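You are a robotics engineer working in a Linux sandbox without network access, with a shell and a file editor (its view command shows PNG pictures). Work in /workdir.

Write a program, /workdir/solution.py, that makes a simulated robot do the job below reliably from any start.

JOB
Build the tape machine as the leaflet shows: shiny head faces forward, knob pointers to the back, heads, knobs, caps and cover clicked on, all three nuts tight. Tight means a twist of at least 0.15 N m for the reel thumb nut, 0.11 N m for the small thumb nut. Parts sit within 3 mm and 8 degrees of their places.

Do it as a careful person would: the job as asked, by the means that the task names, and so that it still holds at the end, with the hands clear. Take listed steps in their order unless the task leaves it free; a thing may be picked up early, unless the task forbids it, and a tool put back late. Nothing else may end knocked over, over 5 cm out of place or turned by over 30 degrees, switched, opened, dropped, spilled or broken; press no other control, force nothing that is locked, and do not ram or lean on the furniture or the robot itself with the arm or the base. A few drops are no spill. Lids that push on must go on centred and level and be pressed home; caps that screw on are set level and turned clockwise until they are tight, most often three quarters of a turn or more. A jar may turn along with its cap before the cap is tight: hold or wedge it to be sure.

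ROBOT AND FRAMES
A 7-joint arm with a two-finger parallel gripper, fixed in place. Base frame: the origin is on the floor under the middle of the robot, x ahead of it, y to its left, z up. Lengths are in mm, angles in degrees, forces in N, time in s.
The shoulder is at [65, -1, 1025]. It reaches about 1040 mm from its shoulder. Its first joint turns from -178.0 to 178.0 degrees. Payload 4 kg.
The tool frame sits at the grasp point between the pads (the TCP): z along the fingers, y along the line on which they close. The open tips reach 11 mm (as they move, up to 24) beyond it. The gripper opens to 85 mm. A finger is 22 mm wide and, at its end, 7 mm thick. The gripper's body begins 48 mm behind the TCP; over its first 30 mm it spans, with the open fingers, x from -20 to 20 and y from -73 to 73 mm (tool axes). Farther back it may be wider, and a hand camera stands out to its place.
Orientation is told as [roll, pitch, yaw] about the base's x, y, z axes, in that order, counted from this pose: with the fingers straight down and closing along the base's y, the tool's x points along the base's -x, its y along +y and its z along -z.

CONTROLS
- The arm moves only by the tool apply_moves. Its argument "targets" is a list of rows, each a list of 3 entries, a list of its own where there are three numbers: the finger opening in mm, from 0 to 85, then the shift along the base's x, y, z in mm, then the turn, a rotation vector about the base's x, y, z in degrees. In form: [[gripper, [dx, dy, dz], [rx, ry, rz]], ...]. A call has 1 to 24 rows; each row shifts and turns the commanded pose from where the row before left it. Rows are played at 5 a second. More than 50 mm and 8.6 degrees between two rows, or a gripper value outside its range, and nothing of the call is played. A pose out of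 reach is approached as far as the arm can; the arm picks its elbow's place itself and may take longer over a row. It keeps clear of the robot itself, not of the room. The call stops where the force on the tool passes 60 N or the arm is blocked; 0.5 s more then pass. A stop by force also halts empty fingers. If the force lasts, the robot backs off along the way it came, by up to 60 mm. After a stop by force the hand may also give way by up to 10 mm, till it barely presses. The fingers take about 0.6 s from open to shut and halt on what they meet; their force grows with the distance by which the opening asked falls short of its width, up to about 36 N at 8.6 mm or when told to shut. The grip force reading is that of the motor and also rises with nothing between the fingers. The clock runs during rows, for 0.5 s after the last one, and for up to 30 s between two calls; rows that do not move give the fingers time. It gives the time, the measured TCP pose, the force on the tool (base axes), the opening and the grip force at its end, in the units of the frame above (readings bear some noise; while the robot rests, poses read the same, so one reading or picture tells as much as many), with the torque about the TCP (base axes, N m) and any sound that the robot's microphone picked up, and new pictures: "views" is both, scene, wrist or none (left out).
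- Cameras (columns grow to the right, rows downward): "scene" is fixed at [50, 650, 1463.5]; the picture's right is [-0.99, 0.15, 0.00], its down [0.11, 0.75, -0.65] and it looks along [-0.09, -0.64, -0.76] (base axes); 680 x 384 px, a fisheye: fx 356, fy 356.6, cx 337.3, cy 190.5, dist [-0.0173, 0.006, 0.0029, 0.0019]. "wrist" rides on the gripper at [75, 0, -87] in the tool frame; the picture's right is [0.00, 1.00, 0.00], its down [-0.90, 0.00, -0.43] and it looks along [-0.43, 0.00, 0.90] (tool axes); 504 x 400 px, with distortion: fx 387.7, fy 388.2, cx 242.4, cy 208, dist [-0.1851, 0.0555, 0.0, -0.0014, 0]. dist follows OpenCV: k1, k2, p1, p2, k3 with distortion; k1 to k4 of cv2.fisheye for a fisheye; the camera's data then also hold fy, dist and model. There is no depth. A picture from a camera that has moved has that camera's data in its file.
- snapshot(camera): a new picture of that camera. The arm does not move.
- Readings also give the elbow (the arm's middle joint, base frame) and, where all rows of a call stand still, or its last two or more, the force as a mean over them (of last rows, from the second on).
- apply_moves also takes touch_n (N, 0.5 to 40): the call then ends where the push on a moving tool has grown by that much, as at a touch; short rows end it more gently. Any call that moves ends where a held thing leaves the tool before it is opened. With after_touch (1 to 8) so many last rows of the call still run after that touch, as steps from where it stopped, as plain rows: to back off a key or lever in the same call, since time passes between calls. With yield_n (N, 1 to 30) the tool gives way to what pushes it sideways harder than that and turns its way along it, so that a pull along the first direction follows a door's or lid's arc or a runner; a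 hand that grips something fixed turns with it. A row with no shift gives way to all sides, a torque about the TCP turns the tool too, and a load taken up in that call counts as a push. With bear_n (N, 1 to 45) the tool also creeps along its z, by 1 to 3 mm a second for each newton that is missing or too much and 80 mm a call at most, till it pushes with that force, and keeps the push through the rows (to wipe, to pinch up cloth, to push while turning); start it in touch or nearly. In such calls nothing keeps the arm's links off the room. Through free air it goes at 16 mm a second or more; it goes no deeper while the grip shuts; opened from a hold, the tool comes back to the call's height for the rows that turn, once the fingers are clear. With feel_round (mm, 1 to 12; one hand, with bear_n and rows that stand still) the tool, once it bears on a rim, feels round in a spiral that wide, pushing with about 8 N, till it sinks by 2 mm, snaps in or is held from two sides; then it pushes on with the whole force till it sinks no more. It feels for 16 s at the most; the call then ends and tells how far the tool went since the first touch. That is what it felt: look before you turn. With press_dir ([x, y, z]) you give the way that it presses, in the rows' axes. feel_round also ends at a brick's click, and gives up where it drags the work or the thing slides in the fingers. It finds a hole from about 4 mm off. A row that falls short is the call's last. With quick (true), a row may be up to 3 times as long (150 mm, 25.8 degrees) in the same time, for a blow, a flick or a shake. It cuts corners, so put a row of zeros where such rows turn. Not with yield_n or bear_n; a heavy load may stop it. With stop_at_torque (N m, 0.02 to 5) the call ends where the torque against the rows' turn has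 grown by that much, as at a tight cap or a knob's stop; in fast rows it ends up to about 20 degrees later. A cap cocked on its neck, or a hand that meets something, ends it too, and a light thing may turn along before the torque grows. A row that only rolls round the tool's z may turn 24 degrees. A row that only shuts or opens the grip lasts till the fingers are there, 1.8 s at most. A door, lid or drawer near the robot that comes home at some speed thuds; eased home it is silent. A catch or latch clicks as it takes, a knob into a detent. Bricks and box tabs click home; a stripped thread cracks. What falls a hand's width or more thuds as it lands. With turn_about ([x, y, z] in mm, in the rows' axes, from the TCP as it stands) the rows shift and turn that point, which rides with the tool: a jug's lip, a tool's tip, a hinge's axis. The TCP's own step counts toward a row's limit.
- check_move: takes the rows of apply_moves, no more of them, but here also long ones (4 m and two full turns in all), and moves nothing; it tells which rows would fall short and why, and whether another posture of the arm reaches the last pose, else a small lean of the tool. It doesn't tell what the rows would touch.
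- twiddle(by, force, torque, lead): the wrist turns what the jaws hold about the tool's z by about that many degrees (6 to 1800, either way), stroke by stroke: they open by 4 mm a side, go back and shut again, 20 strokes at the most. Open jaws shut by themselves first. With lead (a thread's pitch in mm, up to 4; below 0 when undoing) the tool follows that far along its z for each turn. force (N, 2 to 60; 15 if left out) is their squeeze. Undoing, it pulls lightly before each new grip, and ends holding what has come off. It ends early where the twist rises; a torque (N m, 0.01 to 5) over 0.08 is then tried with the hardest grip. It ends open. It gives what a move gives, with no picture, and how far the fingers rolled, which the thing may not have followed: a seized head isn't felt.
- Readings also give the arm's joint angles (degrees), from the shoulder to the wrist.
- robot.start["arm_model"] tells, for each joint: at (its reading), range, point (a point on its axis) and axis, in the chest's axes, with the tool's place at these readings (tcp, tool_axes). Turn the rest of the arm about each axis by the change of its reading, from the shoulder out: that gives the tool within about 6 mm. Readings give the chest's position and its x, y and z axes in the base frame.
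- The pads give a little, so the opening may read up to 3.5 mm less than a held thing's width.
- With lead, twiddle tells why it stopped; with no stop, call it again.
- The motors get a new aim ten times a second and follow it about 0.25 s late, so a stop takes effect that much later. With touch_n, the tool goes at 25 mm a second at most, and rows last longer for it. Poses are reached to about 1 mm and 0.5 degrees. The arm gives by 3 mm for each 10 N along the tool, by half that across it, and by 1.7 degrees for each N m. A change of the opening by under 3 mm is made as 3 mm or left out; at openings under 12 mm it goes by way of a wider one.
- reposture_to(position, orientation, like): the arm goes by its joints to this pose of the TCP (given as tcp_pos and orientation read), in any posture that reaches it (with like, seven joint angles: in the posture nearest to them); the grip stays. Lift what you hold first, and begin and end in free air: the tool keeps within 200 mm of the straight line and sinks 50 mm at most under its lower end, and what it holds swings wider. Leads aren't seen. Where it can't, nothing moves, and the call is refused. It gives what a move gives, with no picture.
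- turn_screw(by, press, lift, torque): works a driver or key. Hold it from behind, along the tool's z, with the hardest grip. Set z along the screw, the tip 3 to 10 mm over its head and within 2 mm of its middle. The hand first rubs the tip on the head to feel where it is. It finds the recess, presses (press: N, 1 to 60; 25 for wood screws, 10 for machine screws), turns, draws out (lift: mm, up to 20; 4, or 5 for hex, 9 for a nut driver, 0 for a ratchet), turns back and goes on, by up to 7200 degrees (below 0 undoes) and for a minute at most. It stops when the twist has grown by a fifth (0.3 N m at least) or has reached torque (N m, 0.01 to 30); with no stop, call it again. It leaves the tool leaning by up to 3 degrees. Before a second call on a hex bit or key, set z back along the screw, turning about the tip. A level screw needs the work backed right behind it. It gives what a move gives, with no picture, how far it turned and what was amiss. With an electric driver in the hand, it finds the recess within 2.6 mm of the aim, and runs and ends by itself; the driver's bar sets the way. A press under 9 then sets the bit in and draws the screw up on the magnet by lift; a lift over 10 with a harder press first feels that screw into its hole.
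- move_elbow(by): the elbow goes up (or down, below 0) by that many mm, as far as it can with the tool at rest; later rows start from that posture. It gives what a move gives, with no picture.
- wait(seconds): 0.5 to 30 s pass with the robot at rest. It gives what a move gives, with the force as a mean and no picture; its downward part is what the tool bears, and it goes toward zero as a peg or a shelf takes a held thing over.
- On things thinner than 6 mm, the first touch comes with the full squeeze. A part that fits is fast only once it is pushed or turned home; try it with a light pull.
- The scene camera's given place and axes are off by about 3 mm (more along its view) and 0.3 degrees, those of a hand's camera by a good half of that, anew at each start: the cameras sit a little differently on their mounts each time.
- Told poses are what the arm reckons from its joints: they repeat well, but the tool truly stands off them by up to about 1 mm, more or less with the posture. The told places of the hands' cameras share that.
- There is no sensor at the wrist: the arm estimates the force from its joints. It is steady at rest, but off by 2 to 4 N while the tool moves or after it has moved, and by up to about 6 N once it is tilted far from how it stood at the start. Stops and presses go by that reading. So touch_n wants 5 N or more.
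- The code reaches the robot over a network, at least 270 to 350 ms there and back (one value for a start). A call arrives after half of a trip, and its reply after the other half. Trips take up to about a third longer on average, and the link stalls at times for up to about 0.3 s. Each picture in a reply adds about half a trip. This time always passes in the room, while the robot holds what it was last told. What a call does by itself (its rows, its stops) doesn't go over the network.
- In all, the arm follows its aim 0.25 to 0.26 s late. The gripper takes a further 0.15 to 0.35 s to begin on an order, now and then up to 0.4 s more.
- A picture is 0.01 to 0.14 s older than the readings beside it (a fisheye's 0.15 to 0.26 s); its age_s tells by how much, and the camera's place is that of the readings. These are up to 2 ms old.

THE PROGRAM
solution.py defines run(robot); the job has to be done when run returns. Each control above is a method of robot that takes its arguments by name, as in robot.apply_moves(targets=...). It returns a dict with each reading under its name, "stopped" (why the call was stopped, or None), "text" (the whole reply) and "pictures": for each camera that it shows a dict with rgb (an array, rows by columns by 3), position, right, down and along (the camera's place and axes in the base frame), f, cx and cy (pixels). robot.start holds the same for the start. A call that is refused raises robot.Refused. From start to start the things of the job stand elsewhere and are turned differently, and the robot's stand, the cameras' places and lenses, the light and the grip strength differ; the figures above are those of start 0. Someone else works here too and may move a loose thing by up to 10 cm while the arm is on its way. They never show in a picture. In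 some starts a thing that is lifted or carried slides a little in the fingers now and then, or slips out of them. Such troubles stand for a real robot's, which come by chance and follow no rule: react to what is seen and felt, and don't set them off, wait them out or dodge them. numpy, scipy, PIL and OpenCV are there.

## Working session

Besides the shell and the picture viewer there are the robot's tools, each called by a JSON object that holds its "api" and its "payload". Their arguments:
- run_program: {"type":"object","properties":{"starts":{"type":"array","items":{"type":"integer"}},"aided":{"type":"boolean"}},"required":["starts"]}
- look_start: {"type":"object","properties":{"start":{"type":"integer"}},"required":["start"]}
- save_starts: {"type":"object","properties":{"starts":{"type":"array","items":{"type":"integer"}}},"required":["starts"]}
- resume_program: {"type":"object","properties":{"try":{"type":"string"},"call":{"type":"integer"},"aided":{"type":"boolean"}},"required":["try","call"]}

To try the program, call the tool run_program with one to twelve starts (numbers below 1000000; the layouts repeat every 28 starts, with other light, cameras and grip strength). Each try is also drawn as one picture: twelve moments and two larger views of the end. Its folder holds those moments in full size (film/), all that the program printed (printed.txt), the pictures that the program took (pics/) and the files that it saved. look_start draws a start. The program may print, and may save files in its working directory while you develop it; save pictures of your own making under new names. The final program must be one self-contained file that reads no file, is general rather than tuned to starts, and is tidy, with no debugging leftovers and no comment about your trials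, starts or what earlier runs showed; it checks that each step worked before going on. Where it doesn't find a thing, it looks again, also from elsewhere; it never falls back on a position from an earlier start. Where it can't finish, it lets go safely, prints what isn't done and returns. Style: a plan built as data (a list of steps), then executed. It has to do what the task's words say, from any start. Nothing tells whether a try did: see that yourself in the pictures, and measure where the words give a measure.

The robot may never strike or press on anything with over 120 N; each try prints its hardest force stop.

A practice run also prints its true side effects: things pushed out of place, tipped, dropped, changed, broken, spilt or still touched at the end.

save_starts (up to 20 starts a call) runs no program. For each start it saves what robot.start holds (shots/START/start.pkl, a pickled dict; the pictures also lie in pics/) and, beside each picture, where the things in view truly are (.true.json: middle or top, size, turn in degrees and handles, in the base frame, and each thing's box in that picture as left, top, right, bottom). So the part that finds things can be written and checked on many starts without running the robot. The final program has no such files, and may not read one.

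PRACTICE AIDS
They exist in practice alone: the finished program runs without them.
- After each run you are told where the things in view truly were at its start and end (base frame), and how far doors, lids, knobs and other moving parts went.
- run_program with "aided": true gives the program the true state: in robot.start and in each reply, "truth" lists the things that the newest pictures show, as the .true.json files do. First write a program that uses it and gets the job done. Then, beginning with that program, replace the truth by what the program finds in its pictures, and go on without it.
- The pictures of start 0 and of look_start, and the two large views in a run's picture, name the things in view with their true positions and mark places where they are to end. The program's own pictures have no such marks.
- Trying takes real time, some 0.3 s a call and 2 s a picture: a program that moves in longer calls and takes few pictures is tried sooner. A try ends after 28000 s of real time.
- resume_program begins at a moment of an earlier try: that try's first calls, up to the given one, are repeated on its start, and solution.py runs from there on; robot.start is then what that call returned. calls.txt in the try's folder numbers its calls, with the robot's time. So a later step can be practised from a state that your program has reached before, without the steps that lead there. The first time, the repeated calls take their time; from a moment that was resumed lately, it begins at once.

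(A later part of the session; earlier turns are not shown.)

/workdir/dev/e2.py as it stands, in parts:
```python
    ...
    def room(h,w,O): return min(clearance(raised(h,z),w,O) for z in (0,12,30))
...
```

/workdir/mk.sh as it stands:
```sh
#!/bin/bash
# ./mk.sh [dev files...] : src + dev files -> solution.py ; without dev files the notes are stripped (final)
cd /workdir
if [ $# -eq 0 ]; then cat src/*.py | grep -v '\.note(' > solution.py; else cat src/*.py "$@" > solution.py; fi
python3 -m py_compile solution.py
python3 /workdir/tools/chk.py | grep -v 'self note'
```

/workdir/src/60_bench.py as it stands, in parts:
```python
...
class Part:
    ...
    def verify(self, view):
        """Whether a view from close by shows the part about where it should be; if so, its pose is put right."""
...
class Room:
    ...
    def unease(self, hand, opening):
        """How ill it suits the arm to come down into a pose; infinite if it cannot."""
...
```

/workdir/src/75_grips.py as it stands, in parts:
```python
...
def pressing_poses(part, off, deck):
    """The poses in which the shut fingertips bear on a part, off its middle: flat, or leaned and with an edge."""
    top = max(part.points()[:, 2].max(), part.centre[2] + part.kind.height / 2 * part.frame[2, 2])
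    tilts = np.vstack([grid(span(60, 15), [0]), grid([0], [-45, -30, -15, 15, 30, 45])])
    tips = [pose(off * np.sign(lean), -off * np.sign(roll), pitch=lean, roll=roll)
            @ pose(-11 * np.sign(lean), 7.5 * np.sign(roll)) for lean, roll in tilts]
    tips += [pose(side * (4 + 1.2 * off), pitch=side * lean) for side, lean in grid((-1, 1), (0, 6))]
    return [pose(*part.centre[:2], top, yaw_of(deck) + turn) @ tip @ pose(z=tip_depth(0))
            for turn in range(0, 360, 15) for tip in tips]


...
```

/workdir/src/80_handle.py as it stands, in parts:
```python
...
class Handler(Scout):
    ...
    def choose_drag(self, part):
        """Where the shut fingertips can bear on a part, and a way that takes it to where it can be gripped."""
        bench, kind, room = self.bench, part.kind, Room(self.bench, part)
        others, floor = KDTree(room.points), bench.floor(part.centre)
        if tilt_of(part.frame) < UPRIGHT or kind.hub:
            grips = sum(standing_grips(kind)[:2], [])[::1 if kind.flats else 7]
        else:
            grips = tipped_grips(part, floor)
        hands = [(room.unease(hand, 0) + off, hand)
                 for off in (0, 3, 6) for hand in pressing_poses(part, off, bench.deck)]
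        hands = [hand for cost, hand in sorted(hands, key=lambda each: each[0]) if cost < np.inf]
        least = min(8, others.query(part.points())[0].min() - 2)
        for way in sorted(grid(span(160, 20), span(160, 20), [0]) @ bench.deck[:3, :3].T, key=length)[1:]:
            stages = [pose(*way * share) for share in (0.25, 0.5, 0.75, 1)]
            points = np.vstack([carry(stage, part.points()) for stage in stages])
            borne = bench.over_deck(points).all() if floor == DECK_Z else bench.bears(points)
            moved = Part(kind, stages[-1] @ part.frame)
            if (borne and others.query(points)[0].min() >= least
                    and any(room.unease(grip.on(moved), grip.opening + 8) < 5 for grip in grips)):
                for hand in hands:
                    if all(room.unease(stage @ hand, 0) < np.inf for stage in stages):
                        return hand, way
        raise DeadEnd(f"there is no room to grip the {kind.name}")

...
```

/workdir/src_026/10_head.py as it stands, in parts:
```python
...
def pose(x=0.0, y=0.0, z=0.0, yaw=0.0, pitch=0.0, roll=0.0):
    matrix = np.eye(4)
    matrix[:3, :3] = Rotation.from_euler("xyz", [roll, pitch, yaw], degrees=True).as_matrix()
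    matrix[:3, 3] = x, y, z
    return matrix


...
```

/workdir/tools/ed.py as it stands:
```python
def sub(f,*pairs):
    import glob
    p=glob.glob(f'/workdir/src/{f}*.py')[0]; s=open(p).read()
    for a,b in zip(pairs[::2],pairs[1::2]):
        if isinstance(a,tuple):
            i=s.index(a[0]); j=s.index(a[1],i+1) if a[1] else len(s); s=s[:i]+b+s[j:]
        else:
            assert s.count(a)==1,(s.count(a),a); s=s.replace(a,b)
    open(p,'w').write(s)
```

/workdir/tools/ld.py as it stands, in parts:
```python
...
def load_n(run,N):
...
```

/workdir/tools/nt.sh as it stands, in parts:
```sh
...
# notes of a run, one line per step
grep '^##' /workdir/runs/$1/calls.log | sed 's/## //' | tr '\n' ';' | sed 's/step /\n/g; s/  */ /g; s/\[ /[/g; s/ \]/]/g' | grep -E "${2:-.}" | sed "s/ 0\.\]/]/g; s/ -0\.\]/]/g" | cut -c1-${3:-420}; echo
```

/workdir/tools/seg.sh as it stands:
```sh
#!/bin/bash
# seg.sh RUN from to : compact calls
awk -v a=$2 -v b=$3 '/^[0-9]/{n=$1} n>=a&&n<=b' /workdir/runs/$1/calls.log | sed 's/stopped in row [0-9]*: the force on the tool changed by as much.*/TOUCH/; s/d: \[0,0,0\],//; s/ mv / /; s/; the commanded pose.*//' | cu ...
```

```bash
cd /workdir && python3 - <<'E'
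exec(open('/workdir/tools/ed.py').read())
sub('80','hands = [(room.unease(hand, 0) + off, hand)','hands = [(room.unease(hand, 0) + 4 * off, hand)')
sub('75','pose(side * (4 + 1.2 * off), pitch','pose(side * (3 + 1.3 * off), pitch')
E
./mk.sh dev/rec.py dev/e12.py
```

```text
NO ATTR A __dict__ 2096
```

{"api": "run_program", "payload": {"starts": [616035,504048,616038,616047,616050,504053,504056,616059], "aided": true}}

```text
start 616035: the program ran to its end; ended at 3046 s after 835 calls; force stops 0; side effects: none; picture: runs/028_start616035/film.png
truly, at the start (base frame, mm): tape machine chassis middle [327.0, -347.0, 792.0], turned 46.0 degrees; reel platter middle [545.0, -379.0, 745.0], turned -77.0 degrees; full reel middle [745.0, -193.0, 752.0], turned -35.0 degrees; guide roller middle [645.0, -134.0, 749.0], turned 127.0 degrees; reel platter middle [15.0, -487.0, 745.0], turned 138.0 degrees; empty reel middle [324.0, -656.0, 752.0], turned -144.0 degrees; guide roller middle [-32.0, -576.0, 749.0], turned 180.0 degrees; rubber pinch roller middle [234.0, -715.0, 749.0], turned -40.0 degrees; reel thumb nut middle [642.0, -424.0, 747.0], turned -26.0 degrees; speed knob middle [493.0, -485.0, 749.0], turned -127.0 degrees; reel thumb nut middle [133.0, -532.0, 747.0], turned -109.0 degrees; roller cap middle [144.0, -447.0, 746.0], turned -144.0 degrees; level knob middle [117.0, -809.0, 749.0], turned 176.0 degrees; erase head middle [498.0, -168.0, 750.0], turned -162.0 degrees; record head middle [90.0, -606.0, 750.0], turned -134.0 degrees; playback head middle [265.0, -199.0, 750.0], turned 98.0 degrees
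truly, at the end (base frame, mm): tape machine chassis middle [327.0, -347.0, 792.0], turned 46.0 degrees; reel platter middle [545.0, -379.0, 745.0], turned -77.0 degrees; full reel middle [745.0, -193.0, 752.0], turned -35.0 degrees; guide roller middle [645.0, -134.0, 749.0], turned 127.0 degrees; reel platter middle [15.0, -487.0, 745.0], turned 138.0 degrees; empty reel middle [324.0, -656.0, 752.0], turned -144.0 degrees; guide roller middle [-32.0, -576.0, 749.0], turned 180.0 degrees; rubber pinch roller middle [234.0, -715.0, 749.0], turned -40.0 degrees; reel thumb nut middle [642.0, -424.0, 747.0], turned -26.0 degrees; roller cap middle [479.0, -224.0, 746.0], turned 69.0 degrees; speed knob middle [309.0, -493.0, 809.0], turned 46.0 degrees; reel thumb nut middle [134.0, -533.0, 747.0], turned -111.0 degrees; roller cap middle [130.0, -441.0, 746.0], turned -146.0 degrees; level knob middle [382.0, -158.0, 751.0], turned -36.0 degrees; erase head middle [342.0, -408.0, 808.0], turned 47.0 degrees; record head middle [365.0, -384.0, 808.0], turned 46.0 degrees
2 135 part slipped out of the fingers; 2 190 spot is no longer free; Stopped: the level knob does not stand on the bench.
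Not done: step 3, level knob; step 4, left guide roller; step 4, right guide roller; step 4, rubber pinch roller; step 5, small thumb nut; step 5, left roller cap; step 5, right roller cap; step 6, head cover; step 7, left reel platter; step 7, right reel platter; step 8, full reel; step 8, empty reel; step 9, left reel thumb nut; step 9, right reel thumb nut
cpu 615 calls 835

start 504048: the program ran to its end; ended at 2464 s after 669 calls; force stops 0; side effects: none; picture: runs/028_start504048/film.png
truly, at the start (base frame, mm): tape machine chassis middle [521.0, -27.0, 792.0], turned 167.0 degrees; reel platter middle [580.0, 245.0, 745.0], turned -175.0 degrees; full reel middle [530.0, 394.0, 752.0], turned -135.0 degrees; guide roller middle [305.0, 88.0, 749.0], turned 11.0 degrees; reel platter middle [726.0, -270.0, 745.0], turned 111.0 degrees; empty reel middle [513.0, -439.0, 752.0], turned 11.0 degrees; guide roller middle [323.0, -315.0, 749.0], turned -121.0 degrees; rubber pinch roller middle [500.0, -316.0, 749.0], turned 24.0 degrees; reel thumb nut middle [403.0, 207.0, 747.0], turned 1.0 degrees; roller cap middle [511.0, 208.0, 746.0], turned -76.0 degrees; speed knob middle [682.0, 309.0, 749.0], turned 165.0 degrees; reel thumb nut middle [416.0, -472.0, 747.0], turned 110.0 degrees; level knob middle [317.0, -217.0, 749.0], turned 21.0 degrees; erase head middle [450.0, 208.0, 750.0], turned 134.0 degrees; record head middle [328.0, -389.0, 750.0], turned -144.0 degrees; playback head middle [353.0, 219.0, 750.0], turned -144.0 degrees
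truly, at the end (base frame, mm): tape machine chassis middle [521.0, -27.0, 792.0], turned 167.0 degrees; full reel middle [583.0, -87.0, 822.0], turned 130.0 degrees; guide roller middle [644.0, -19.0, 809.0], turned -32.0 degrees; reel platter middle [438.0, -53.0, 805.0], turned -177.0 degrees; empty reel middle [437.0, -53.0, 822.0], turned 29.0 degrees; guide roller middle [414.0, 34.0, 809.0], turned -61.0 degrees; rubber pinch roller middle [448.0, 73.0, 809.0], turned -150.0 degrees; reel thumb nut middle [583.0, -88.0, 841.0], turned 3.0 degrees; roller cap middle [644.0, -20.0, 825.0], turned -99.0 degrees; speed knob middle [656.0, 32.0, 809.0], turned 166.0 degrees; reel thumb nut middle [437.0, -53.0, 841.0], turned 110.0 degrees; roller cap middle [414.0, 34.0, 825.0], turned -178.0 degrees; level knob middle [609.0, 43.0, 809.0], turned 167.0 degrees; erase head middle [566.0, 17.0, 808.0], turned 167.0 degrees; record head middle [533.0, 25.0, 808.0], turned 166.0 degrees; playback head middle [500.0, 33.0, 808.0], turned 167.0 degrees
3 98 speed knob has shifted in the fingers; 13 431 part slipped out of the fingers; The tape machine is built.
cpu 352 calls 669

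start 616038: the program ran to its end; ended at 1546 s after 402 calls; force stops 0; side effects: none; picture: runs/028_start616038/film.png
truly, at the start (base frame, mm): tape machine chassis middle [338.0, 378.0, 792.0], turned -45.0 degrees; reel platter middle [329.0, 696.0, 745.0], turned 55.0 degrees; full reel middle [-28.0, 588.0, 752.0], turned 58.0 degrees; guide roller middle [307.0, 622.0, 749.0], turned -121.0 degrees; reel platter middle [478.0, 474.0, 745.0], turned 22.0 degrees; empty reel middle [726.0, 198.0, 752.0], turned 63.0 degrees; guide roller middle [424.0, 97.0, 749.0], turned -10.0 degrees; rubber pinch roller middle [486.0, 131.0, 749.0], turned 128.0 degrees; reel thumb nut middle [247.0, 217.0, 747.0], turned -74.0 degrees; roller cap middle [243.0, 679.0, 746.0], turned -164.0 degrees; speed knob middle [211.0, 289.0, 749.0], turned 162.0 degrees; reel thumb nut middle [300.0, 189.0, 747.0], turned 8.0 degrees; roller cap middle [383.0, 123.0, 746.0], turned 30.0 degrees; level knob middle [581.0, 55.0, 749.0], turned 78.0 degrees; erase head middle [253.0, 730.0, 750.0], turned -121.0 degrees; record head middle [469.0, 74.0, 750.0], turned -133.0 degrees
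truly, at the end (base frame, mm): tape machine chassis middle [338.0, 378.0, 792.0], turned -45.0 degrees; reel platter middle [329.0, 696.0, 745.0], turned 55.0 degrees; full reel middle [-28.0, 588.0, 752.0], turned 58.0 degrees; guide roller middle [307.0, 622.0, 749.0], turned -121.0 degrees; reel platter middle [478.0, 474.0, 745.0], turned 22.0 degrees; empty reel middle [726.0, 198.0, 752.0], turned 63.0 degrees; guide roller middle [424.0, 97.0, 749.0], turned -10.0 degrees; rubber pinch roller middle [486.0, 131.0, 749.0], turned 128.0 degrees; reel thumb nut middle [247.0, 217.0, 747.0], turned -74.0 degrees; roller cap middle [243.0, 679.0, 746.0], turned -164.0 degrees; speed knob middle [211.0, 285.0, 749.0], turned 169.0 degrees; reel thumb nut middle [300.0, 189.0, 747.0], turned 8.0 degrees; level knob middle [581.0, 55.0, 749.0], turned 78.0 degrees; erase head middle [276.0, 364.0, 809.0], turned -46.0 degrees; record head middle [232.0, 603.0, 749.0], turned 8.0 degrees; playback head middle [162.0, 566.0, 750.0], turned 26.0 degrees
Stopped: the record head does not stand on the bench.
Not done: step 2, record head; step 2, playback head; step 3, speed knob; step 3, level knob; step 4, left guide roller; step 4, right guide roller; step 4, rubber pinch roller; step 5, small thumb nut; step 5, left roller cap; step 5, right roller cap; step 6, head cover; step 7, left reel platter; step 7, right reel platter; step 8, full reel; step 8, empty reel; step 9, left reel thumb nut; step 9, right reel thumb nut
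cpu 409 calls 402

start 616047: the program ran to its end; ended at 2009 s after 583 calls; force stops 0; side effects: none; picture: runs/028_start616047/film.png
truly, at the start (base frame, mm): tape machine chassis middle [517.0, 0.0, 792.0], turned 3.0 degrees; reel platter middle [543.0, 284.0, 745.0], turned 13.0 degrees; full reel middle [690.0, 421.0, 752.0], turned -98.0 degrees; guide roller middle [615.0, 157.0, 749.0], turned -42.0 degrees; reel platter middle [283.0, -365.0, 745.0], turned -22.0 degrees; empty reel middle [699.0, -267.0, 752.0], turned -147.0 degrees; guide roller middle [479.0, -221.0, 749.0], turned 138.0 degrees; rubber pinch roller middle [457.0, -294.0, 749.0], turned -22.0 degrees; reel thumb nut middle [633.0, 288.0, 747.0], turned 38.0 degrees; roller cap middle [343.0, 204.0, 746.0], turned 178.0 degrees; speed knob middle [508.0, 349.0, 749.0], turned -171.0 degrees; reel thumb nut middle [297.0, 40.0, 747.0], turned 137.0 degrees; roller cap middle [565.0, -150.0, 746.0], turned 91.0 degrees; level knob middle [394.0, -384.0, 749.0], turned -172.0 degrees; erase head middle [578.0, 408.0, 750.0], turned -64.0 degrees; record head middle [507.0, -346.0, 750.0], turned 130.0 degrees
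truly, at the end (base frame, mm): tape machine chassis middle [517.0, -1.0, 792.0], turned 3.0 degrees; reel platter middle [590.0, 48.0, 805.0], turned 17.0 degrees; full reel middle [440.0, 41.0, 822.0], turned -101.0 degrees; guide roller middle [637.0, -30.0, 809.0], turned -130.0 degrees; empty reel middle [590.0, 48.0, 822.0], turned -116.0 degrees; guide roller middle [401.0, -41.0, 809.0], turned 133.0 degrees; rubber pinch roller middle [614.0, -78.0, 809.0], turned -99.0 degrees; reel thumb nut middle [590.0, 48.0, 841.0], turned 23.0 degrees; roller cap middle [636.0, -30.0, 825.0], turned -178.0 degrees; speed knob middle [403.0, -94.0, 809.0], turned 1.0 degrees; reel thumb nut middle [440.0, 41.0, 841.0], turned -4.0 degrees; roller cap middle [401.0, -41.0, 825.0], turned 116.0 degrees; level knob middle [451.0, -91.0, 809.0], turned 3.0 degrees; small thumb nut middle [614.0, -77.0, 825.0], turned 132.0 degrees; head cover middle [519.0, -52.0, 828.0], turned -177.0 degrees; tape machine leaflet middle [850.0, 93.0, 873.0], turned -87.0 degrees
The tape machine is built.
cpu 191 calls 583

start 616050: the program ran to its end; ended at 2399 s after 717 calls; force stops 0; side effects: none; picture: runs/028_start616050/film.png
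truly, at the start (base frame, mm): tape machine chassis middle [397.0, 372.0, 792.0], turned -45.0 degrees; reel platter middle [562.0, 537.0, 745.0], turned 6.0 degrees; full reel middle [110.0, 706.0, 752.0], turned -180.0 degrees; guide roller middle [235.0, 328.0, 749.0], turned -61.0 degrees; reel platter middle [606.0, 145.0, 745.0], turned 57.0 degrees; empty reel middle [778.0, 141.0, 752.0], turned -52.0 degrees; guide roller middle [605.0, 20.0, 749.0], turned 159.0 degrees; rubber pinch roller middle [516.0, 192.0, 749.0], turned -35.0 degrees; reel thumb nut middle [425.0, 676.0, 747.0], turned -3.0 degrees; roller cap middle [270.0, 566.0, 746.0], turned -165.0 degrees; speed knob middle [352.0, 671.0, 749.0], turned -161.0 degrees; reel thumb nut middle [595.0, 457.0, 747.0], turned -54.0 degrees; roller cap middle [330.0, 219.0, 746.0], turned -116.0 degrees; level knob middle [651.0, 50.0, 749.0], turned -15.0 degrees; erase head middle [64.0, 590.0, 750.0], turned -106.0 degrees; record head middle [402.0, 168.0, 750.0], turned -147.0 degrees
truly, at the end (base frame, mm): tape machine chassis middle [397.0, 372.0, 792.0], turned -45.0 degrees; full reel middle [375.0, 457.0, 822.0], turned 149.0 degrees; guide roller middle [456.0, 264.0, 809.0], turned 87.0 degrees; reel platter middle [482.0, 351.0, 805.0], turned 12.0 degrees; empty reel middle [481.0, 351.0, 822.0], turned -66.0 degrees; guide roller middle [289.0, 430.0, 809.0], turned 116.0 degrees; rubber pinch roller middle [406.0, 248.0, 809.0], turned 49.0 degrees; reel thumb nut middle [376.0, 457.0, 841.0], turned -25.0 degrees; roller cap middle [456.0, 264.0, 825.0], turned 53.0 degrees; speed knob middle [251.0, 393.0, 809.0], turned -45.0 degrees; reel thumb nut middle [482.0, 351.0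, 841.0], turned -72.0 degrees; roller cap middle [289.0, 430.0, 825.0], turned 153.0 degrees; level knob middle [285.0, 359.0, 809.0], turned -45.0 degrees; erase head middle [335.0, 358.0, 808.0], turned -45.0 degrees; record head middle [359.0, 334.0, 808.0], turned -45.0 degrees; playback head middle [383.0, 310.0, 808.0], turned -45.0 degrees
The tape machine is built.
cpu 256 calls 717

start 504053: the program ran to its end; ended at 3644 s after 953 calls; force stops 0; side effects: none; picture: runs/028_start504053/film.png
truly, at the start (base frame, mm): tape machine chassis middle [378.0, 336.0, 792.0], turned -45.0 degrees; reel platter middle [245.0, 521.0, 745.0], turned 25.0 degrees; full reel middle [234.0, 674.0, 752.0], turned 116.0 degrees; guide roller middle [53.0, 590.0, 749.0], turned 20.0 degrees; reel platter middle [589.0, -45.0, 745.0], turned -19.0 degrees; empty reel middle [755.0, 191.0, 752.0], turned -102.0 degrees; guide roller middle [663.0, 91.0, 749.0], turned -177.0 degrees; rubber pinch roller middle [454.0, 72.0, 749.0], turned -147.0 degrees; reel thumb nut middle [107.0, 501.0, 747.0], turned 173.0 degrees; roller cap middle [246.0, 258.0, 746.0], turned 118.0 degrees; speed knob middle [150.0, 407.0, 749.0], turned -135.0 degrees; reel thumb nut middle [617.0, 141.0, 747.0], turned -138.0 degrees; roller cap middle [502.0, 168.0, 746.0], turned -111.0 degrees; level knob middle [331.0, 140.0, 749.0], turned 149.0 degrees; erase head middle [159.0, 540.0, 750.0], turned 25.0 degrees; record head middle [608.0, 355.0, 750.0], turned -175.0 degrees
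truly, at the end (base frame, mm): tape machine chassis middle [378.0, 336.0, 792.0], turned -45.0 degrees; reel platter middle [463.0, 314.0, 805.0], turned -9.0 degrees; full reel middle [357.0, 421.0, 822.0], turned 101.0 degrees; guide roller middle [270.0, 394.0, 809.0], turned -78.0 degrees; empty reel middle [462.0, 315.0, 822.0], turned -123.0 degrees; guide roller middle [437.0, 228.0, 809.0], turned 96.0 degrees; rubber pinch roller middle [388.0, 212.0, 809.0], turned -112.0 degrees; reel thumb nut middle [357.0, 421.0, 841.0], turned 119.0 degrees; roller cap middle [270.0, 395.0, 825.0], turned 169.0 degrees; speed knob middle [233.0, 357.0, 809.0], turned -47.0 degrees; reel thumb nut middle [463.0, 315.0, 841.0], turned 161.0 degrees; roller cap middle [437.0, 228.0, 825.0], turned -95.0 degrees; level knob middle [266.0, 323.0, 809.0], turned -44.0 degrees; erase head middle [316.0, 322.0, 808.0], turned -45.0 degrees; playback head middle [364.0, 274.0, 808.0], turned -45.0 degrees; small thumb nut middle [387.0, 212.0, 825.0], turned 162.0 degrees
2 351 part slipped out of the fingers; 5 486 s not the guide roller; 6 568 spot is no longer free; The tape machine is built.
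cpu 733 calls 953

start 504056: the program ran to its end; ended at 3131 s after 828 calls; force stops 1, the hardest at 60 N; side effects: none; picture: runs/028_start504056/film.png
truly, at the start (base frame, mm): tape machine chassis middle [340.0, 369.0, 792.0], turned -45.0 degrees; reel platter middle [224.0, 622.0, 745.0], turned 84.0 degrees; full reel middle [319.0, 698.0, 752.0], turned -142.0 degrees; guide roller middle [137.0, 693.0, 749.0], turned 154.0 degrees; reel platter middle [595.0, 411.0, 745.0], turned 101.0 degrees; empty reel middle [612.0, 45.0, 752.0], turned -83.0 degrees; guide roller middle [530.0, 228.0, 749.0], turned -142.0 degrees; rubber pinch roller middle [422.0, 143.0, 749.0], turned -58.0 degrees; reel thumb nut middle [104.0, 393.0, 747.0], turned -75.0 degrees; roller cap middle [143.0, 539.0, 746.0], turned -80.0 degrees; speed knob middle [110.0, 583.0, 749.0], turned 155.0 degrees; reel thumb nut middle [451.0, 68.0, 747.0], turned -17.0 degrees; roller cap middle [304.0, 199.0, 746.0], turned -80.0 degrees; level knob middle [579.0, 210.0, 749.0], turned 152.0 degrees; erase head middle [431.0, 594.0, 750.0], turned -83.0 degrees; record head middle [497.0, 138.0, 750.0], turned 23.0 degrees
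truly, at the end (base frame, mm): tape machine chassis middle [340.0, 369.0, 792.0], turned -45.0 degrees; full reel middle [319.0, 453.0, 822.0], turned 172.0 degrees; guide roller middle [232.0, 427.0, 809.0], turned 139.0 degrees; reel platter middle [425.0, 347.0, 805.0], turned 14.0 degrees; empty reel middle [425.0, 347.0, 822.0], turned -127.0 degrees; guide roller middle [399.0, 261.0, 809.0], turned 77.0 degrees; rubber pinch roller middle [349.0, 245.0, 809.0], turned 15.0 degrees; reel thumb nut middle [425.0, 347.0, 841.0], turned -108.0 degrees; roller cap middle [399.0, 260.0, 825.0], turned -125.0 degrees; speed knob middle [194.0, 390.0, 809.0], turned -45.0 degrees; reel thumb nut middle [319.0, 453.0, 841.0], turned -51.0 degrees; roller cap middle [232.0, 427.0, 825.0], turned -93.0 degrees; level knob middle [228.0, 356.0, 809.0], turned -46.0 degrees; record head middle [302.0, 331.0, 808.0], turned -45.0 degrees; playback head middle [326.0, 307.0, 808.0], turned -45.0 degrees; small thumb nut middle [349.0, 245.0, 825.0], turned -127.0 degrees
The tape machine is built.
cpu 529 calls 828

start 616059: the program ran to its end; ended at 1954 s after 593 calls; force stops 0; side effects: none; picture: runs/028_start616059/film.png
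truly, at the start (base frame, mm): tape machine chassis middle [341.0, 458.0, 792.0], turned -46.0 degrees; reel platter middle [478.0, 557.0, 745.0], turned -28.0 degrees; full reel middle [134.0, 723.0, 752.0], turned -45.0 degrees; guide roller middle [392.0, 737.0, 749.0], turned 99.0 degrees; reel platter middle [677.0, 385.0, 745.0], turned 79.0 degrees; empty reel middle [814.0, 338.0, 752.0], turned -166.0 degrees; guide roller middle [463.0, 245.0, 749.0], turned 13.0 degrees; rubber pinch roller middle [676.0, 166.0, 749.0], turned -42.0 degrees; reel thumb nut middle [425.0, 610.0, 747.0], turned -9.0 degrees; roller cap middle [173.0, 603.0, 746.0], turned 176.0 degrees; speed knob middle [61.0, 477.0, 749.0], turned -8.0 degrees; reel thumb nut middle [377.0, 201.0, 747.0], turned 47.0 degrees; roller cap middle [521.0, 266.0, 746.0], turned -14.0 degrees; level knob middle [201.0, 370.0, 749.0], turned 43.0 degrees; erase head middle [339.0, 678.0, 750.0], turned -147.0 degrees; record head middle [611.0, 272.0, 750.0], turned -29.0 degrees
truly, at the end (base frame, mm): tape machine chassis middle [341.0, 458.0, 792.0], turned -46.0 degrees; reel platter middle [426.0, 436.0, 805.0], turned -64.0 degrees; full reel middle [321.0, 543.0, 822.0], turned -73.0 degrees; guide roller middle [235.0, 518.0, 809.0], turned 82.0 degrees; empty reel middle [426.0, 435.0, 822.0], turned -175.0 degrees; guide roller middle [397.0, 349.0, 809.0], turned 52.0 degrees; rubber pinch roller middle [348.0, 334.0, 809.0], turned 2.0 degrees; reel thumb nut middle [322.0, 543.0, 841.0], turned -83.0 degrees; roller cap middle [398.0, 349.0, 825.0], turned 32.0 degrees; speed knob middle [196.0, 482.0, 809.0], turned -45.0 degrees; reel thumb nut middle [426.0, 435.0,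 841.0], turned 72.0 degrees; roller cap middle [234.0, 519.0, 825.0], turned 31.0 degrees; level knob middle [229.0, 447.0, 809.0], turned -46.0 degrees; record head middle [303.0, 421.0, 809.0], turned -46.0 degrees; playback head middle [326.0, 396.0, 808.0], turned -46.0 degrees; small thumb nut middle [348.0, 334.0, 825.0], turned -4.0 degrees
The tape machine is built.
cpu 136 calls 593
```

```bash
cd /workdir; for s in 616035 616038; do echo "== $s"; awk '/^[0-9]/{n=$1} /^## (step|examined|rescue|closed|put down|TROUBLE|hover)/{print n, $0}' runs/028_start$s/calls.log | sed 's/## //; s/  */ /g' | cut -c1-150 | tail -95; done
```

```text
== 616035
188 closed 18.1 18
189 put down [ 134.69 -509.36 767.58] 89.47 0.0 90.76
190 TROUBLE the spot is no longer free
192 put down [ 74.73 -579.92 767.58] 89.53 0.0 90.76
205 examined [ 70.18 -580.4 750.13] 91.76 1.24 TRUE [ 0.8 0.4 -1.1] 90
205 rescue True 269.8 30.04 False
211 closed 18.1 18
212 put down [ 50.7 -580.33 762.46] 271.91 60.0 1.76
219 hover playback head [ 72.69 -580.68 741.66] True 0.52 True 0.0
224 closed 18.9 19
242 step 3, speed knob
243 hover speed knob [ 491.85 -485.26 740. ] True 0.35 True 0.0
247 closed 21.6 22
267 step 3, level knob
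282 hover level knob [ 116.24 -809.54 740. ] True 0.22 False 18.0
287 closed 21.9 22
288 put down [ 119.06 -639.83 768.38] 180.0 24.0 0.0
294 hover level knob [ 119.92 -650.06 740. ] True 0.17 True 0.0
299 closed 21.6 22
303 TROUBLE DROPPED
315 examined [ 385.61 -164.01 750.81] 89.47 0.9 TRUE [0.4 0. 0.2] 90
323 examined [ 452.12 -399.18 753.79] 120.43 -0.22 TRUE [-66.1 235.2 -2.8] 90
336 examined [ 386.48 -164.36 750.91] 91.24 0.46 TRUE [-0.5 0.4 0.1] 90
336 rescue False 161.35 45.0 False
343 TROUBLE the level knob does not stand on the bench
355 examined [ 385.65 -163.61 750.86] 90.8 0.61 TRUE [0.4 0.6 0.1] 90
363 examined [ 385.66 -163.86 750.83] 91.12 0.66 TRUE [0.3 0.9 0.2] 90
378 examined [ 385.77 -163.65 750.75] 90.14 0.82 TRUE [0.2 0.6 0.3] 90
382 examined [ 494.65 -352.05 811.06] 114.27 -0.35 TRUE [-108.7 189. -60.1] 90
382 rescue False 161.29 45.0 False
388 TROUBLE the level knob does not stand on the bench
398 examined [ 385. -164.35 750.93] 91.02 0.77 TRUE [1. 0.3 0.1] 90
406 examined [ 451.32 -399.04 753.74] 59.94 -0.26 TRUE [-65.3 235. -2.7] 90
410 examined [ 465.52 -387.62 753.69] 119.74 -0.21 TRUE [-79.5 223.6 -2.7] 90
414 examined [ 385.31 -164.25 750.74] 90.54 0.6 TRUE [0.7 0.3 0.3] 90
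428 examined [ 385.13 -164.04 750.99] 92.63 0.4 TRUE [0.9 0. 0. ] 90
428 rescue False 161.44 45.0 False
434 TROUBLE the level knob does not stand on the bench
444 examined [ 385.28 -163.85 750.87] 90.95 0.93 TRUE [ 0.7 -0.1 0.1] 90
444 rescue False 252.25 6.0 False
451 TROUBLE the level knob does not stand on the bench
461 examined [ 385.6 -163.08 750.81] 90.6 0.94 TRUE [0.4 0.1 0.2] 90
461 rescue False 252.11 6.0 False
467 TROUBLE the level knob does not stand on the bench
477 examined [ 385.03 -161.96 750.94] 92.19 0.77 TRUE [-0. -0. 0.1] 90
485 examined [ 385.15 -162.27 750.84] 90.76 0.85 TRUE [-0.1 0.3 0.2] 90
500 examined [ 384.73 -162.18 750.79] 90.06 0.85 TRUE [0.3 0.2 0.2] 90
504 examined [ 459.29 -387.04 753.73] 58.7 -0.11 TRUE [-74.3 225. -2.7] 90
508 examined [ 458.28 -392.98 753.13] 120.21 -0.08 TRUE [-73.3 231. -2.1] 90
508 rescue False 252.03 6.0 False
514 TROUBLE the level knob does not stand on the bench
524 examined [ 383.65 -162.49 750.72] 90.31 0.99 TRUE [ 0.3 -0.5 0.3] 90
524 rescue False 161.26 45.0 False
531 TROUBLE the level knob does not stand on the bench
543 examined [ 386.46 -158.96 751.13] 92.95 0.75 TRUE [ 0.5 -0. -0.1] 90
551 examined [ 386.26 -158.35 751.34] 95.74 0.5 TRUE [ 0.7 -0.7 -0.3] 90
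564 examined [ 385.82 -158.23 751.1 ] 94.34 0.5 TRUE [ 1.2 -0.8 -0.1] 90
568 examined [ 354.88 -493.6 753.25] 111.87 -0.23 TRUE [ 32.1 334.6 -2.3] 90
572 examined [ 444.97 -406.06 753.83] 117.89 -0.05 TRUE [-58. 247.1 -2.8] 90
572 rescue False 251.47 6.0 False
578 TROUBLE the level knob does not stand on the bench
588 examined [ 383.79 -158.43 750.79] 91.13 0.87 TRUE [0.2 0.4 0.2] 90
596 examined [ 384.19 -158.6 750.98] 88.99 0.76 TRUE [-0.2 0.6 0. ] 90
612 examined [ 383.7 -158.34 750.76] 90.48 0.9 TRUE [0.3 0.3 0.2] 90
612 rescue False 251.57 6.0 False
619 TROUBLE the level knob does not stand on the bench
631 examined [ 382.5 -158.07 751.03] 93.68 0.55 TRUE [ 0.5 0.1 -0. ] 90
639 examined [ 382.39 -158.38 750.83] 90.84 0.88 TRUE [0.6 0.4 0.2] 90
657 examined [ 382.61 -158.66 750.82] 90.82 0.63 TRUE [0.4 0.7 0.2] 90
657 rescue False 251.66 6.0 False
664 TROUBLE the level knob does not stand on the bench
674 examined [ 380.22 -158.7 750.74] 90.22 1.0 TRUE [0.8 0.7 0.3] 90
674 rescue False 160.95 45.0 False
681 TROUBLE the level knob does not stand on the bench
691 examined [ 380.67 -158.97 750.83] 91.2 1.04 TRUE [ 0.3 -0. 0.2] 90
691 rescue False 251.87 6.0 False
698 TROUBLE the level knob does not stand on the bench
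708 examined [ 380.68 -159.67 750.99] 91.53 0.87 TRUE [0.3 0.7 0. ] 90
716 examined [ 483.03 -366.74 753.03] 122.76 -0.27 TRUE [-102. 207.7 -2. ] 90
732 examined [ 380.26 -159.27 750.9 ] 91.34 0.88 TRUE [0.7 0.3 0.1] 90
736 examined [ 358.7 -497.52 753.74] 120.49 -0.07 TRUE [ 22.3 338.5 -2.7] 90
736 rescue False 251.94 6.0 False
742 TROUBLE the level knob does not stand on the bench
752 examined [ 381.63 -158.86 750.92] 90.91 0.78 TRUE [0.4 0.9 0.1] 90
760 examined [ 381.68 -159. 750.82] 88.61 0.78 TRUE [0.3 1. 0.2] 90
766 examined [ 445.83 -394.44 751.09] 87.77 -0.24 TRUE [-63.8 236.4 -0.1] 90
780 examined [ 381.85 -158.85 750.73] 91.26 0.76 TRUE [0.2 0.8 0.3] 90
784 examined [ 482.91 -360.16 800.73] 120.63 -0.31 TRUE [-100.9 202.2 -49.7] 90
784 rescue False 251.8 6.0 False
790 TROUBLE the level knob does not stand on the bench
800 examined [ 381.9 -157.11 751.06] 94.2 0.62 TRUE [ 0.1 0.1 -0.1] 90
808 examined [ 381.78 -157.73 750.8 ] 90.93 0.8 TRUE [0.2 0.7 0.2] 90
823 examined [ 381.82 -157.45 750.9 ] 91.99 0.77 TRUE [0.2 0.4 0.1] 90
823 rescue False 251.61 6.0 False
829 TROUBLE the level knob does not stand on the bench
== 616038
19 step 2, erase head
20 hover erase head [256.9 727.26 740. ] True 0.36 False 12.0
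25 closed 18.9 19
26 put down [167.03 646.41 767.21] 149.8 12.0 0.0
32 hover erase head [171.64 648.89 740. ] True 0.27 True 0.0
38 closed 18.9 19
42 TROUBLE DROPPED
52 examined [349.54 294.53 810.39] 108.27 0.23 TRUE [158.5 -19.5 -61.4] 90
56 examined [691.86 213.03 750.92] 62.92 0.0 TRUE [-183.9 62. -1.9] 90
60 examined [691.88 212.66 750.95] 68.62 0.0 TRUE [-183.9 62.3 -2. ] 90
68 examined [508.01 273. 749.58] 89.57 1.06 TRUE [-0. 2. -0.6] 90
68 rescue True 107.32 10.01 False
74 closed 20.0 20
75 put down [549.46 239.58 766.93] 60.95 40.0 90.0
80 TROUBLE the erase head does not stand on the bench
90 examined [549.83 257.18 750.11] 92.2 0.89 TRUE [ 0.2 1.8 -1.1] 90
98 examined [549.73 257.1 749.95] 90.4 1.11 TRUE [ 0.3 1.9 -1. ] 90
98 rescue True 328.83 10.39 False
104 closed 17.9 18
105 put down [567.09 246.37 762.58] 271.56 65.0 15.4
110 TROUBLE the erase head does not stand on the bench
120 examined [561.6 258.45 750.01] 0.04 1.54 TRUE [-0.6 2.6 -0. ] 0
121 hover erase head [560.79 261.07 740. ] True 0.48 True 0.0
125 closed 18.9 19
143 step 2, record head
144 hover record head [471.27 70.98 740. ] True 0.51 True 0.0
148 closed 18.9 19
152 TROUBLE DROPPED
162 examined [212.36 325.81 749.34] 89.28 1.44 TRUE [-0.4 1.2 -0.3] 90
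162 rescue False 159.78 6.0 False
168 TROUBLE the record head does not stand on the bench
178 examined [212.1 324.85 749.37] 89.48 1.49 TRUE [-1.1 1.2 -0.4] 90
178 rescue False 160.03 6.0 False
184 TROUBLE the record head does not stand on the bench
194 examined [211.45 323.73 749.34] 89.13 1.47 TRUE [-0.4 1.3 -0.3] 90
194 rescue False 160.01 6.0 False
200 TROUBLE the record head does not stand on the bench
210 examined [203.48 323.71 750.89] 89.65 1.55 TRUE [-0.5 1.3 -0.9] 90
210 rescue False 158.82 6.0 False
216 TROUBLE the record head does not stand on the bench
226 examined [210.66 320.48 749.39] 88.92 1.39 TRUE [-0.7 1.5 -0.4] 90
226 rescue False 160.11 6.0 False
232 TROUBLE the record head does not stand on the bench
242 examined [209.07 318.53 749.34] 89.17 1.2 TRUE [-1.1 1.5 -0.3] 90
242 rescue False 160.01 6.0 False
248 TROUBLE the record head does not stand on the bench
258 examined [208.15 316.48 749.35] 88.92 1.43 TRUE [-0.2 1.5 -0.4] 90
258 rescue False 160.01 6.0 False
264 TROUBLE the record head does not stand on the bench
274 examined [207.37 313.85 749.33] 90.23 1.39 TRUE [-0.4 1.2 -0.3] 90
274 rescue False 160.08 6.0 False
280 TROUBLE the record head does not stand on the bench
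290 examined [205.95 311. 749.49] 89.67 1.22 TRUE [-1. 1. -0.5] 90
290 rescue False 160.21 0.0 False
296 TROUBLE the record head does not stand on the bench
306 examined [199.87 305.44 749.24] 89.04 1.13 TRUE [-0.9 1.6 -0.2] 90
306 rescue False 144.69 15.0 False
312 TROUBLE the record head does not stand on the bench
322 examined [191.18 294.01 749.53] 90.17 1.24 TRUE [-0.2 1. -0.5] 90
322 rescue False 174.09 15.0 False
328 TROUBLE the record head does not stand on the bench
338 examined [189.37 287.25 749.28] 89.36 1.25 TRUE [-0.4 0.7 -0.3] 90
338 rescue False 174.29 15.0 False
344 TROUBLE the record head does not stand on the bench
354 examined [190.8 286.9 749.38] 89.24 1.13 TRUE [-0.8 1.1 -0.4] 90
354 rescue False 189.55 15.0 False
360 TROUBLE the record head does not stand on the bench
370 examined [188.14 282.94 749.32] 90.36 1.21 TRUE [-0.1 1.1 -0.3] 90
370 rescue False 128.96 15.0 False
376 TROUBLE the record head does not stand on the bench
386 examined [181.15 286.05 750.57] 91.02 1.41 TRUE [-0.2 2. -0.6] 90
386 rescue True 89.96 20.02 False
391 closed 20.0 20
392 put down [217.01 596.72 766.3 ] 298.92 40.0 90.0
398 TROUBLE the record head does not stand on the bench
```

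```bash
cd /workdir && grep -n "60 N\|passes\|passed" runs/028_start504056/calls.log | cut -c1-300; grep -n "stopped" runs/028_start504056/calls.log | grep -v "changed by as much\|twist" | cut -c1-330
```

```text
252:190 t732.9 mv {bear_n: 24,press_dir: [-0.17178653450815864,-0.19747487949211126,-0.9651388804370351],d: [0,0,0],g: 0.0,n: 6} -> [326.3,307.3,822.9] [-0.1,-0.1,134.9] F[0.4,3.0,-1.8] w18.9 ff46.7 heard: snap | stopped in row 4: the force on the tool passed its limit at 60 N (the readings are from
252:190 t732.9 mv {bear_n: 24,press_dir: [-0.17178653450815864,-0.19747487949211126,-0.9651388804370351],d: [0,0,0],g: 0.0,n: 6} -> [326.3,307.3,822.9] [-0.1,-0.1,134.9] F[0.4,3.0,-1.8] w18.9 ff46.7 heard: snap | stopped in row 4: the force on the tool passed its limit at 60 N (the readings are from after the stop); the commande
738:539 t1891.5 mv {bear_n: 12,feel_round: 3,d: [0,0,0],g: 0.0,n: 4} -> [349.6,245.2,851.8] [0.0,0.1,-155.0] F[3.5,2.0,-0.2] w22.5 ff46.6 the tool went since the first touch: [-2.0,-0.4,-4.1] | stopped in row 4: it sank and bears again,or is held from two sides; the commanded pose is now the measured one
```

```bash
cd /workdir && tools/seg.sh 028_start616038 162 168 230;  tools/seg.sh 028_start616038 242 248 230; tools/seg.sh 028_start616038 306 312 230; tools/seg.sh 028_start616038 338 344 230; tools/seg.sh 028_start616035 336 343 230; tools/seg.sh 028_start616035 444 451 230; python3 - <<'E'
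exec(open('/workdir/tools/ld.py').read())
ims=[]
for run,ns in (('028_start616038',(159,160,161,162)),('028_start616035',(312,313,314,315))):
    R={n:r for n,_,_,r in load_n(run,max(ns)+2)}
    ims.append(np.hstack([R[n]['pictures']['wrist']['rgb'][...,::-1] for n in ns]))
cv2.imwrite('v/a.png',cv2.resize(np.vstack(ims),None,fx=.85,fy=.85))
E
```

```text
162 t638.3 {d: [-18.0,-38.5,-0.0],g: 85.0,n: 14} -> [228.4,296.0,857.1] [0.2,-8.0,117.0] F[-0.2,-3.0,-2.8] w85.2 ff0.0 PIC 
## examined [212.36 325.81 749.34] 89.28 1.44 TRUE [-0.4  1.2 -0.3] 90
## rescue False 159.78 6.0 False
163 t650.4 {d: [-22.8,24.2,-14.9],g: 40.0,n: 17} -> [205.8,320.8,841.5] [-0.2,5.8,-134.8] F[3.4,-1.5,-2.5] w40.4 ff0.1 
164 t652.6 {g: 0.0,n: 3} -> [205.8,320.6,841.9] [-0.2,5.8,-134.8] F[3.2,-1.5,-2.7] w0.0 ff36.1 
165 t654.0 {d: [-0.2,-0.4,-49.7],g: 0.0,n: 2} -> [205.0,320.2,792.8] [0.2,6.0,-134.8] F[2.7,-1.9,-2.5] w0.0 ff36.6 
166 t656.6 {touch_n: 6,d: [0.6,-0.0,-13.6],g: 0.0,n: 7} -> [206.2,320.6,781.5] [0.2,6.0,-134.8] F[3.1,-2.9,-0.3] w0.0 ff36.1 TOUCH
167 t658.6 {bear_n: 8,press_dir: [0,0,-1],d: [-28.3,-0.1,0.0],g: 0.0,n: 6} -> [177.4,320.2,772.6] [-0.2,6.0,-134.9] F[3.2,0.0,-1.2] w0.0 ff35.6 
168 t659.7 {d: [0.0,0.0,45.0],g: 0.0,n: 1} -> [177.6,320.4,818.5] [-0.3,6.2,-134.8] F[1.7,-1.1,-1.9] w0.0 ff37.0 
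## TROUBLE the record head does not stand on the bench
242 t923.0 {d: [-28.7,-18.1,-41.7],g: 85.0,n: 15} -> [213.3,313.0,815.9] [-0.1,-8.0,125.1] F[1.9,-1.0,-0.7] w85.2 ff0.1 PIC 
## examined [209.07 318.53 749.34] 89.17 1.2 TRUE [-1.1  1.5 -0.3] 90
## rescue False 160.01 6.0 False
243 t938.3 {d: [-8.3,2.7,26.3],g: 40.0,n: 17} -> [205.9,315.4,841.6] [-0.1,6.0,-134.6] F[4.4,-1.0,-1.2] w40.4 ff0.1 
244 t940.4 {g: 0.0,n: 3} -> [205.6,315.2,841.9] [-0.2,6.0,-134.7] F[4.1,-0.9,-1.6] w0.0 ff36.0 
245 t941.6 {d: [-0.6,0.5,-49.7],g: 0.0,n: 2} -> [204.3,315.7,791.5] [0.3,6.1,-134.7] F[4.4,-1.6,-1.4] w0.0 ff35.9 
246 t944.1 {touch_n: 6,d: [0.7,-0.0,-12.3],g: 0.0,n: 7} -> [205.6,316.6,782.1] [-0.2,6.0,-134.7] F[2.6,-1.6,-0.5] w0.0 ff35.8 TOUCH
247 t945.9 {bear_n: 8,press_dir: [0,0,-1],d: [-14.1,-14.2,0.0],g: 0.0,n: 4} -> [191.7,302.4,780.3] [-0.2,6.3,-134.8] F[5.4,-1.5,5.7] w0.0 ff35.8 
248 t946.9 {d: [0.0,0.0,45.0],g: 0.0,n: 1} -> [191.6,302.5,822.6] [-0.2,5.9,-134.9] F[3.8,-0.7,-1.9] w0.0 ff35.5 
## TROUBLE the record head does not stand on the bench
306 t1159.0 {d: [19.9,-26.2,42.0],g: 85.0,n: 15} -> [225.7,283.8,857.3] [-0.1,-8.2,139.2] F[1.6,-0.8,-0.3] w85.2 ff0.0 PIC 
## examined [199.87 305.44 749.24] 89.04 1.13 TRUE [-0.9  1.6 -0.2] 90
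## rescue False 144.69 15.0 False
307 t1183.2 {d: [-18.8,10.2,-16.0],g: 40.0,n: 13} -> [206.2,293.4,841.2] [-14.9,0.0,-149.8] F[2.4,-0.7,-1.1] w40.0 ff0.0 
308 t1185.1 {g: 0.0,n: 3} -> [206.3,293.5,841.3] [-14.9,0.0,-149.8] F[2.4,-0.6,-1.0] w0.0 ff37.9 
309 t1186.4 {d: [-7.2,13.9,-47.9],g: 0.0,n: 2} -> [199.3,307.5,793.0] [-14.8,0.0,-149.7] F[3.0,0.7,-0.7] w0.0 ff39.2 
310 t1188.7 {touch_n: 6,d: [-0.2,-0.1,-12.6],g: 0.0,n: 7} -> [199.1,308.0,781.4] [-15.0,0.0,-149.8] F[4.3,1.5,-0.7] w0.0 ff38.9 
311 t1190.4 {bear_n: 8,press_dir: [0,0,-1],d: [-14.1,-14.2,0.0],g: 0.0,n: 4} -> [188.7,296.0,781.3] [-15.2,0.7,-149.9] F[6.0,3.3,6.0] w0.0 ff38.2 
312 t1191.6 {d: [0.0,0.0,45.0],g: 0.0,n: 1} -> [185.1,293.3,822.6] [-15.0,0.4,-150.0] F[2.1,-1.1,-0.4] w0.0 ff38.7 
## TROUBLE the record head does not stand on the bench
338 t1293.4 {d: [23.6,-24.1,40.9],g: 85.0,n: 15} -> [217.9,269.4,857.4] [0.0,-8.1,146.3] F[3.4,-0.4,-2.1] w85.2 ff0.1 PIC 
## examined [189.37 287.25 749.28] 89.36 1.25 TRUE [-0.4  0.7 -0.3] 90
## rescue False 174.29 15.0 False
339 t1317.8 {d: [-16.2,11.7,-16.0],g: 40.0,n: 15} -> [201.9,280.8,840.5] [-15.0,-0.2,-119.6] F[3.5,-0.4,-1.5] w40.0 ff0.0 
340 t1320.0 {g: 0.0,n: 3} -> [202.0,280.9,840.8] [-14.9,-0.1,-119.6] F[3.6,-0.6,-1.4] w0.0 ff39.3 
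341 t1321.3 {d: [-13.8,7.9,-47.4],g: 0.0,n: 2} -> [187.7,288.9,793.6] [-14.9,-0.2,-119.6] F[2.4,-1.3,-0.7] w0.0 ff38.8 
342 t1323.8 {touch_n: 6,d: [0.5,-0.1,-13.2],g: 0.0,n: 7} -> [188.3,289.0,781.6] [-14.9,0.3,-120.1] F[4.7,0.8,-2.0] w0.0 ff39.1 TOUCH
343 t1325.8 {bear_n: 8,press_dir: [0,0,-1],d: [-14.2,14.1,0.0],g: 0.0,n: 5} -> [174.0,302.8,776.1] [-15.1,0.3,-120.1] F[3.6,-2.9,-1.5] w0.0 ff39.2 
344 t1326.9 {d: [0.0,0.0,45.0],g: 0.0,n: 1} -> [174.3,302.7,821.5] [-15.0,0.4,-120.1] F[2.8,-2.5,-2.2] w0.0 ff39.7 
## TROUBLE the record head does not stand on the bench
336 t1052.4 {d: [-36.2,23.3,0.1],g: 85.0,n: 14} -> [383.4,-128.7,861.1] [0.1,-7.9,-85.2] F[0.4,2.9,-0.3] w84.8 ff0.1 PIC 
## examined [ 386.48 -164.36  750.91] 91.24 0.46 TRUE [-0.5  0.4  0.1] 90
## rescue False 161.35 45.0 False
337 t1067.8 {d: [40.4,4.2,33.9],g: 40.0,n: 24} -> [423.8,-124.4,894.9] [37.7,0.1,136.3] F[0.1,2.6,-0.9] w40.8 ff0.0 
338 t1069.3 {d: [-0.0,-0.0,-68.8],g: 40.0,n: 3} -> [423.3,-124.6,825.7] [45.2,-0.2,136.5] F[1.8,2.6,2.3] w40.8 ff0.0 
339 t1071.5 {g: 0.0,n: 3} -> [423.2,-124.6,825.8] [45.1,-0.2,136.6] F[1.6,3.3,2.5] w0.0 ff21.2 
340 t1072.8 {d: [-28.7,-30.6,-32.0],g: 0.0,n: 2} -> [394.9,-155.3,793.7] [45.1,-0.2,136.0] F[0.4,3.3,1.2] w0.0 ff21.0 
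341 t1075.1 {touch_n: 6,d: [-0.4,0.1,-12.9],g: 0.0,n: 7} -> [394.1,-154.9,781.2] [45.1,0.3,136.6] F[0.2,2.2,2.0] w0.0 ff21.5 
342 t1077.1 {bear_n: 8,press_dir: [0,0,-1],d: [13.8,14.5,0.0],g: 0.0,n: 5} -> [408.9,-139.8,779.0] [45.1,0.4,136.7] F[1.7,3.5,3.3] w0.0 ff21.3 
343 t1078.2 {d: [0.0,0.0,45.0],g: 0.0,n: 1} -> [407.7,-140.4,822.5] [44.8,0.3,136.6] F[1.3,3.5,0.5] w0.0 ff21.7 
## TROUBLE the level knob does not stand on the bench
444 t1509.5 {d: [-40.3,16.0,-0.1],g: 85.0,n: 14} -> [356.1,-180.1,860.2] [-0.1,-7.9,31.3] F[0.7,3.0,-0.7] w85.3 ff0.0 PIC 
## examined [ 385.28 -163.85  750.87] 90.95 0.93 TRUE [ 0.7 -0.1  0.1] 90
## rescue False 252.25 6.0 False
445 t1522.5 {d: [31.2,18.9,34.8],g: 40.0,n: 24} -> [388.2,-161.7,894.6] [0.3,-6.1,-149.3] F[-0.1,0.9,-0.4] w39.7 ff0.1 
446 t1524.2 {d: [2.7,1.8,-49.5],g: 40.0,n: 4} -> [389.9,-159.7,845.1] [0.2,-6.1,-133.6] F[1.1,1.6,0.0] w39.7 ff0.1 
447 t1526.0 {g: 0.0,n: 3} -> [389.7,-159.7,845.4] [0.2,-6.1,-133.6] F[1.3,1.5,-0.1] w0.0 ff26.4 
448 t1527.4 {d: [0.3,0.3,-49.9],g: 0.0,n: 2} -> [390.3,-159.7,794.9] [0.2,-6.1,-133.6] F[0.7,1.4,-1.0] w0.0 ff26.4 
449 t1529.6 {touch_n: 6,d: [-0.3,0.3,-12.4],g: 0.0,n: 7} -> [391.4,-159.8,784.7] [0.0,-6.0,-133.6] F[1.4,-0.2,4.0] w0.0 ff25.4 
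450 t1531.5 {bear_n: 8,press_dir: [0,0,-1],d: [13.8,14.5,0.0],g: 0.0,n: 5} -> [406.2,-144.1,784.6] [0.0,-6.2,-133.4] F[0.7,4.5,8.8] w0.0 ff21.8 
451 t1532.5 {d: [0.0,0.0,45.0],g: 0.0,n: 1} -> [404.6,-145.1,825.7] [-0.1,-6.0,-133.6] F[-0.8,2.9,-0.7] w0.0 ff25.8 
## TROUBLE the level knob does not stand on the bench
```

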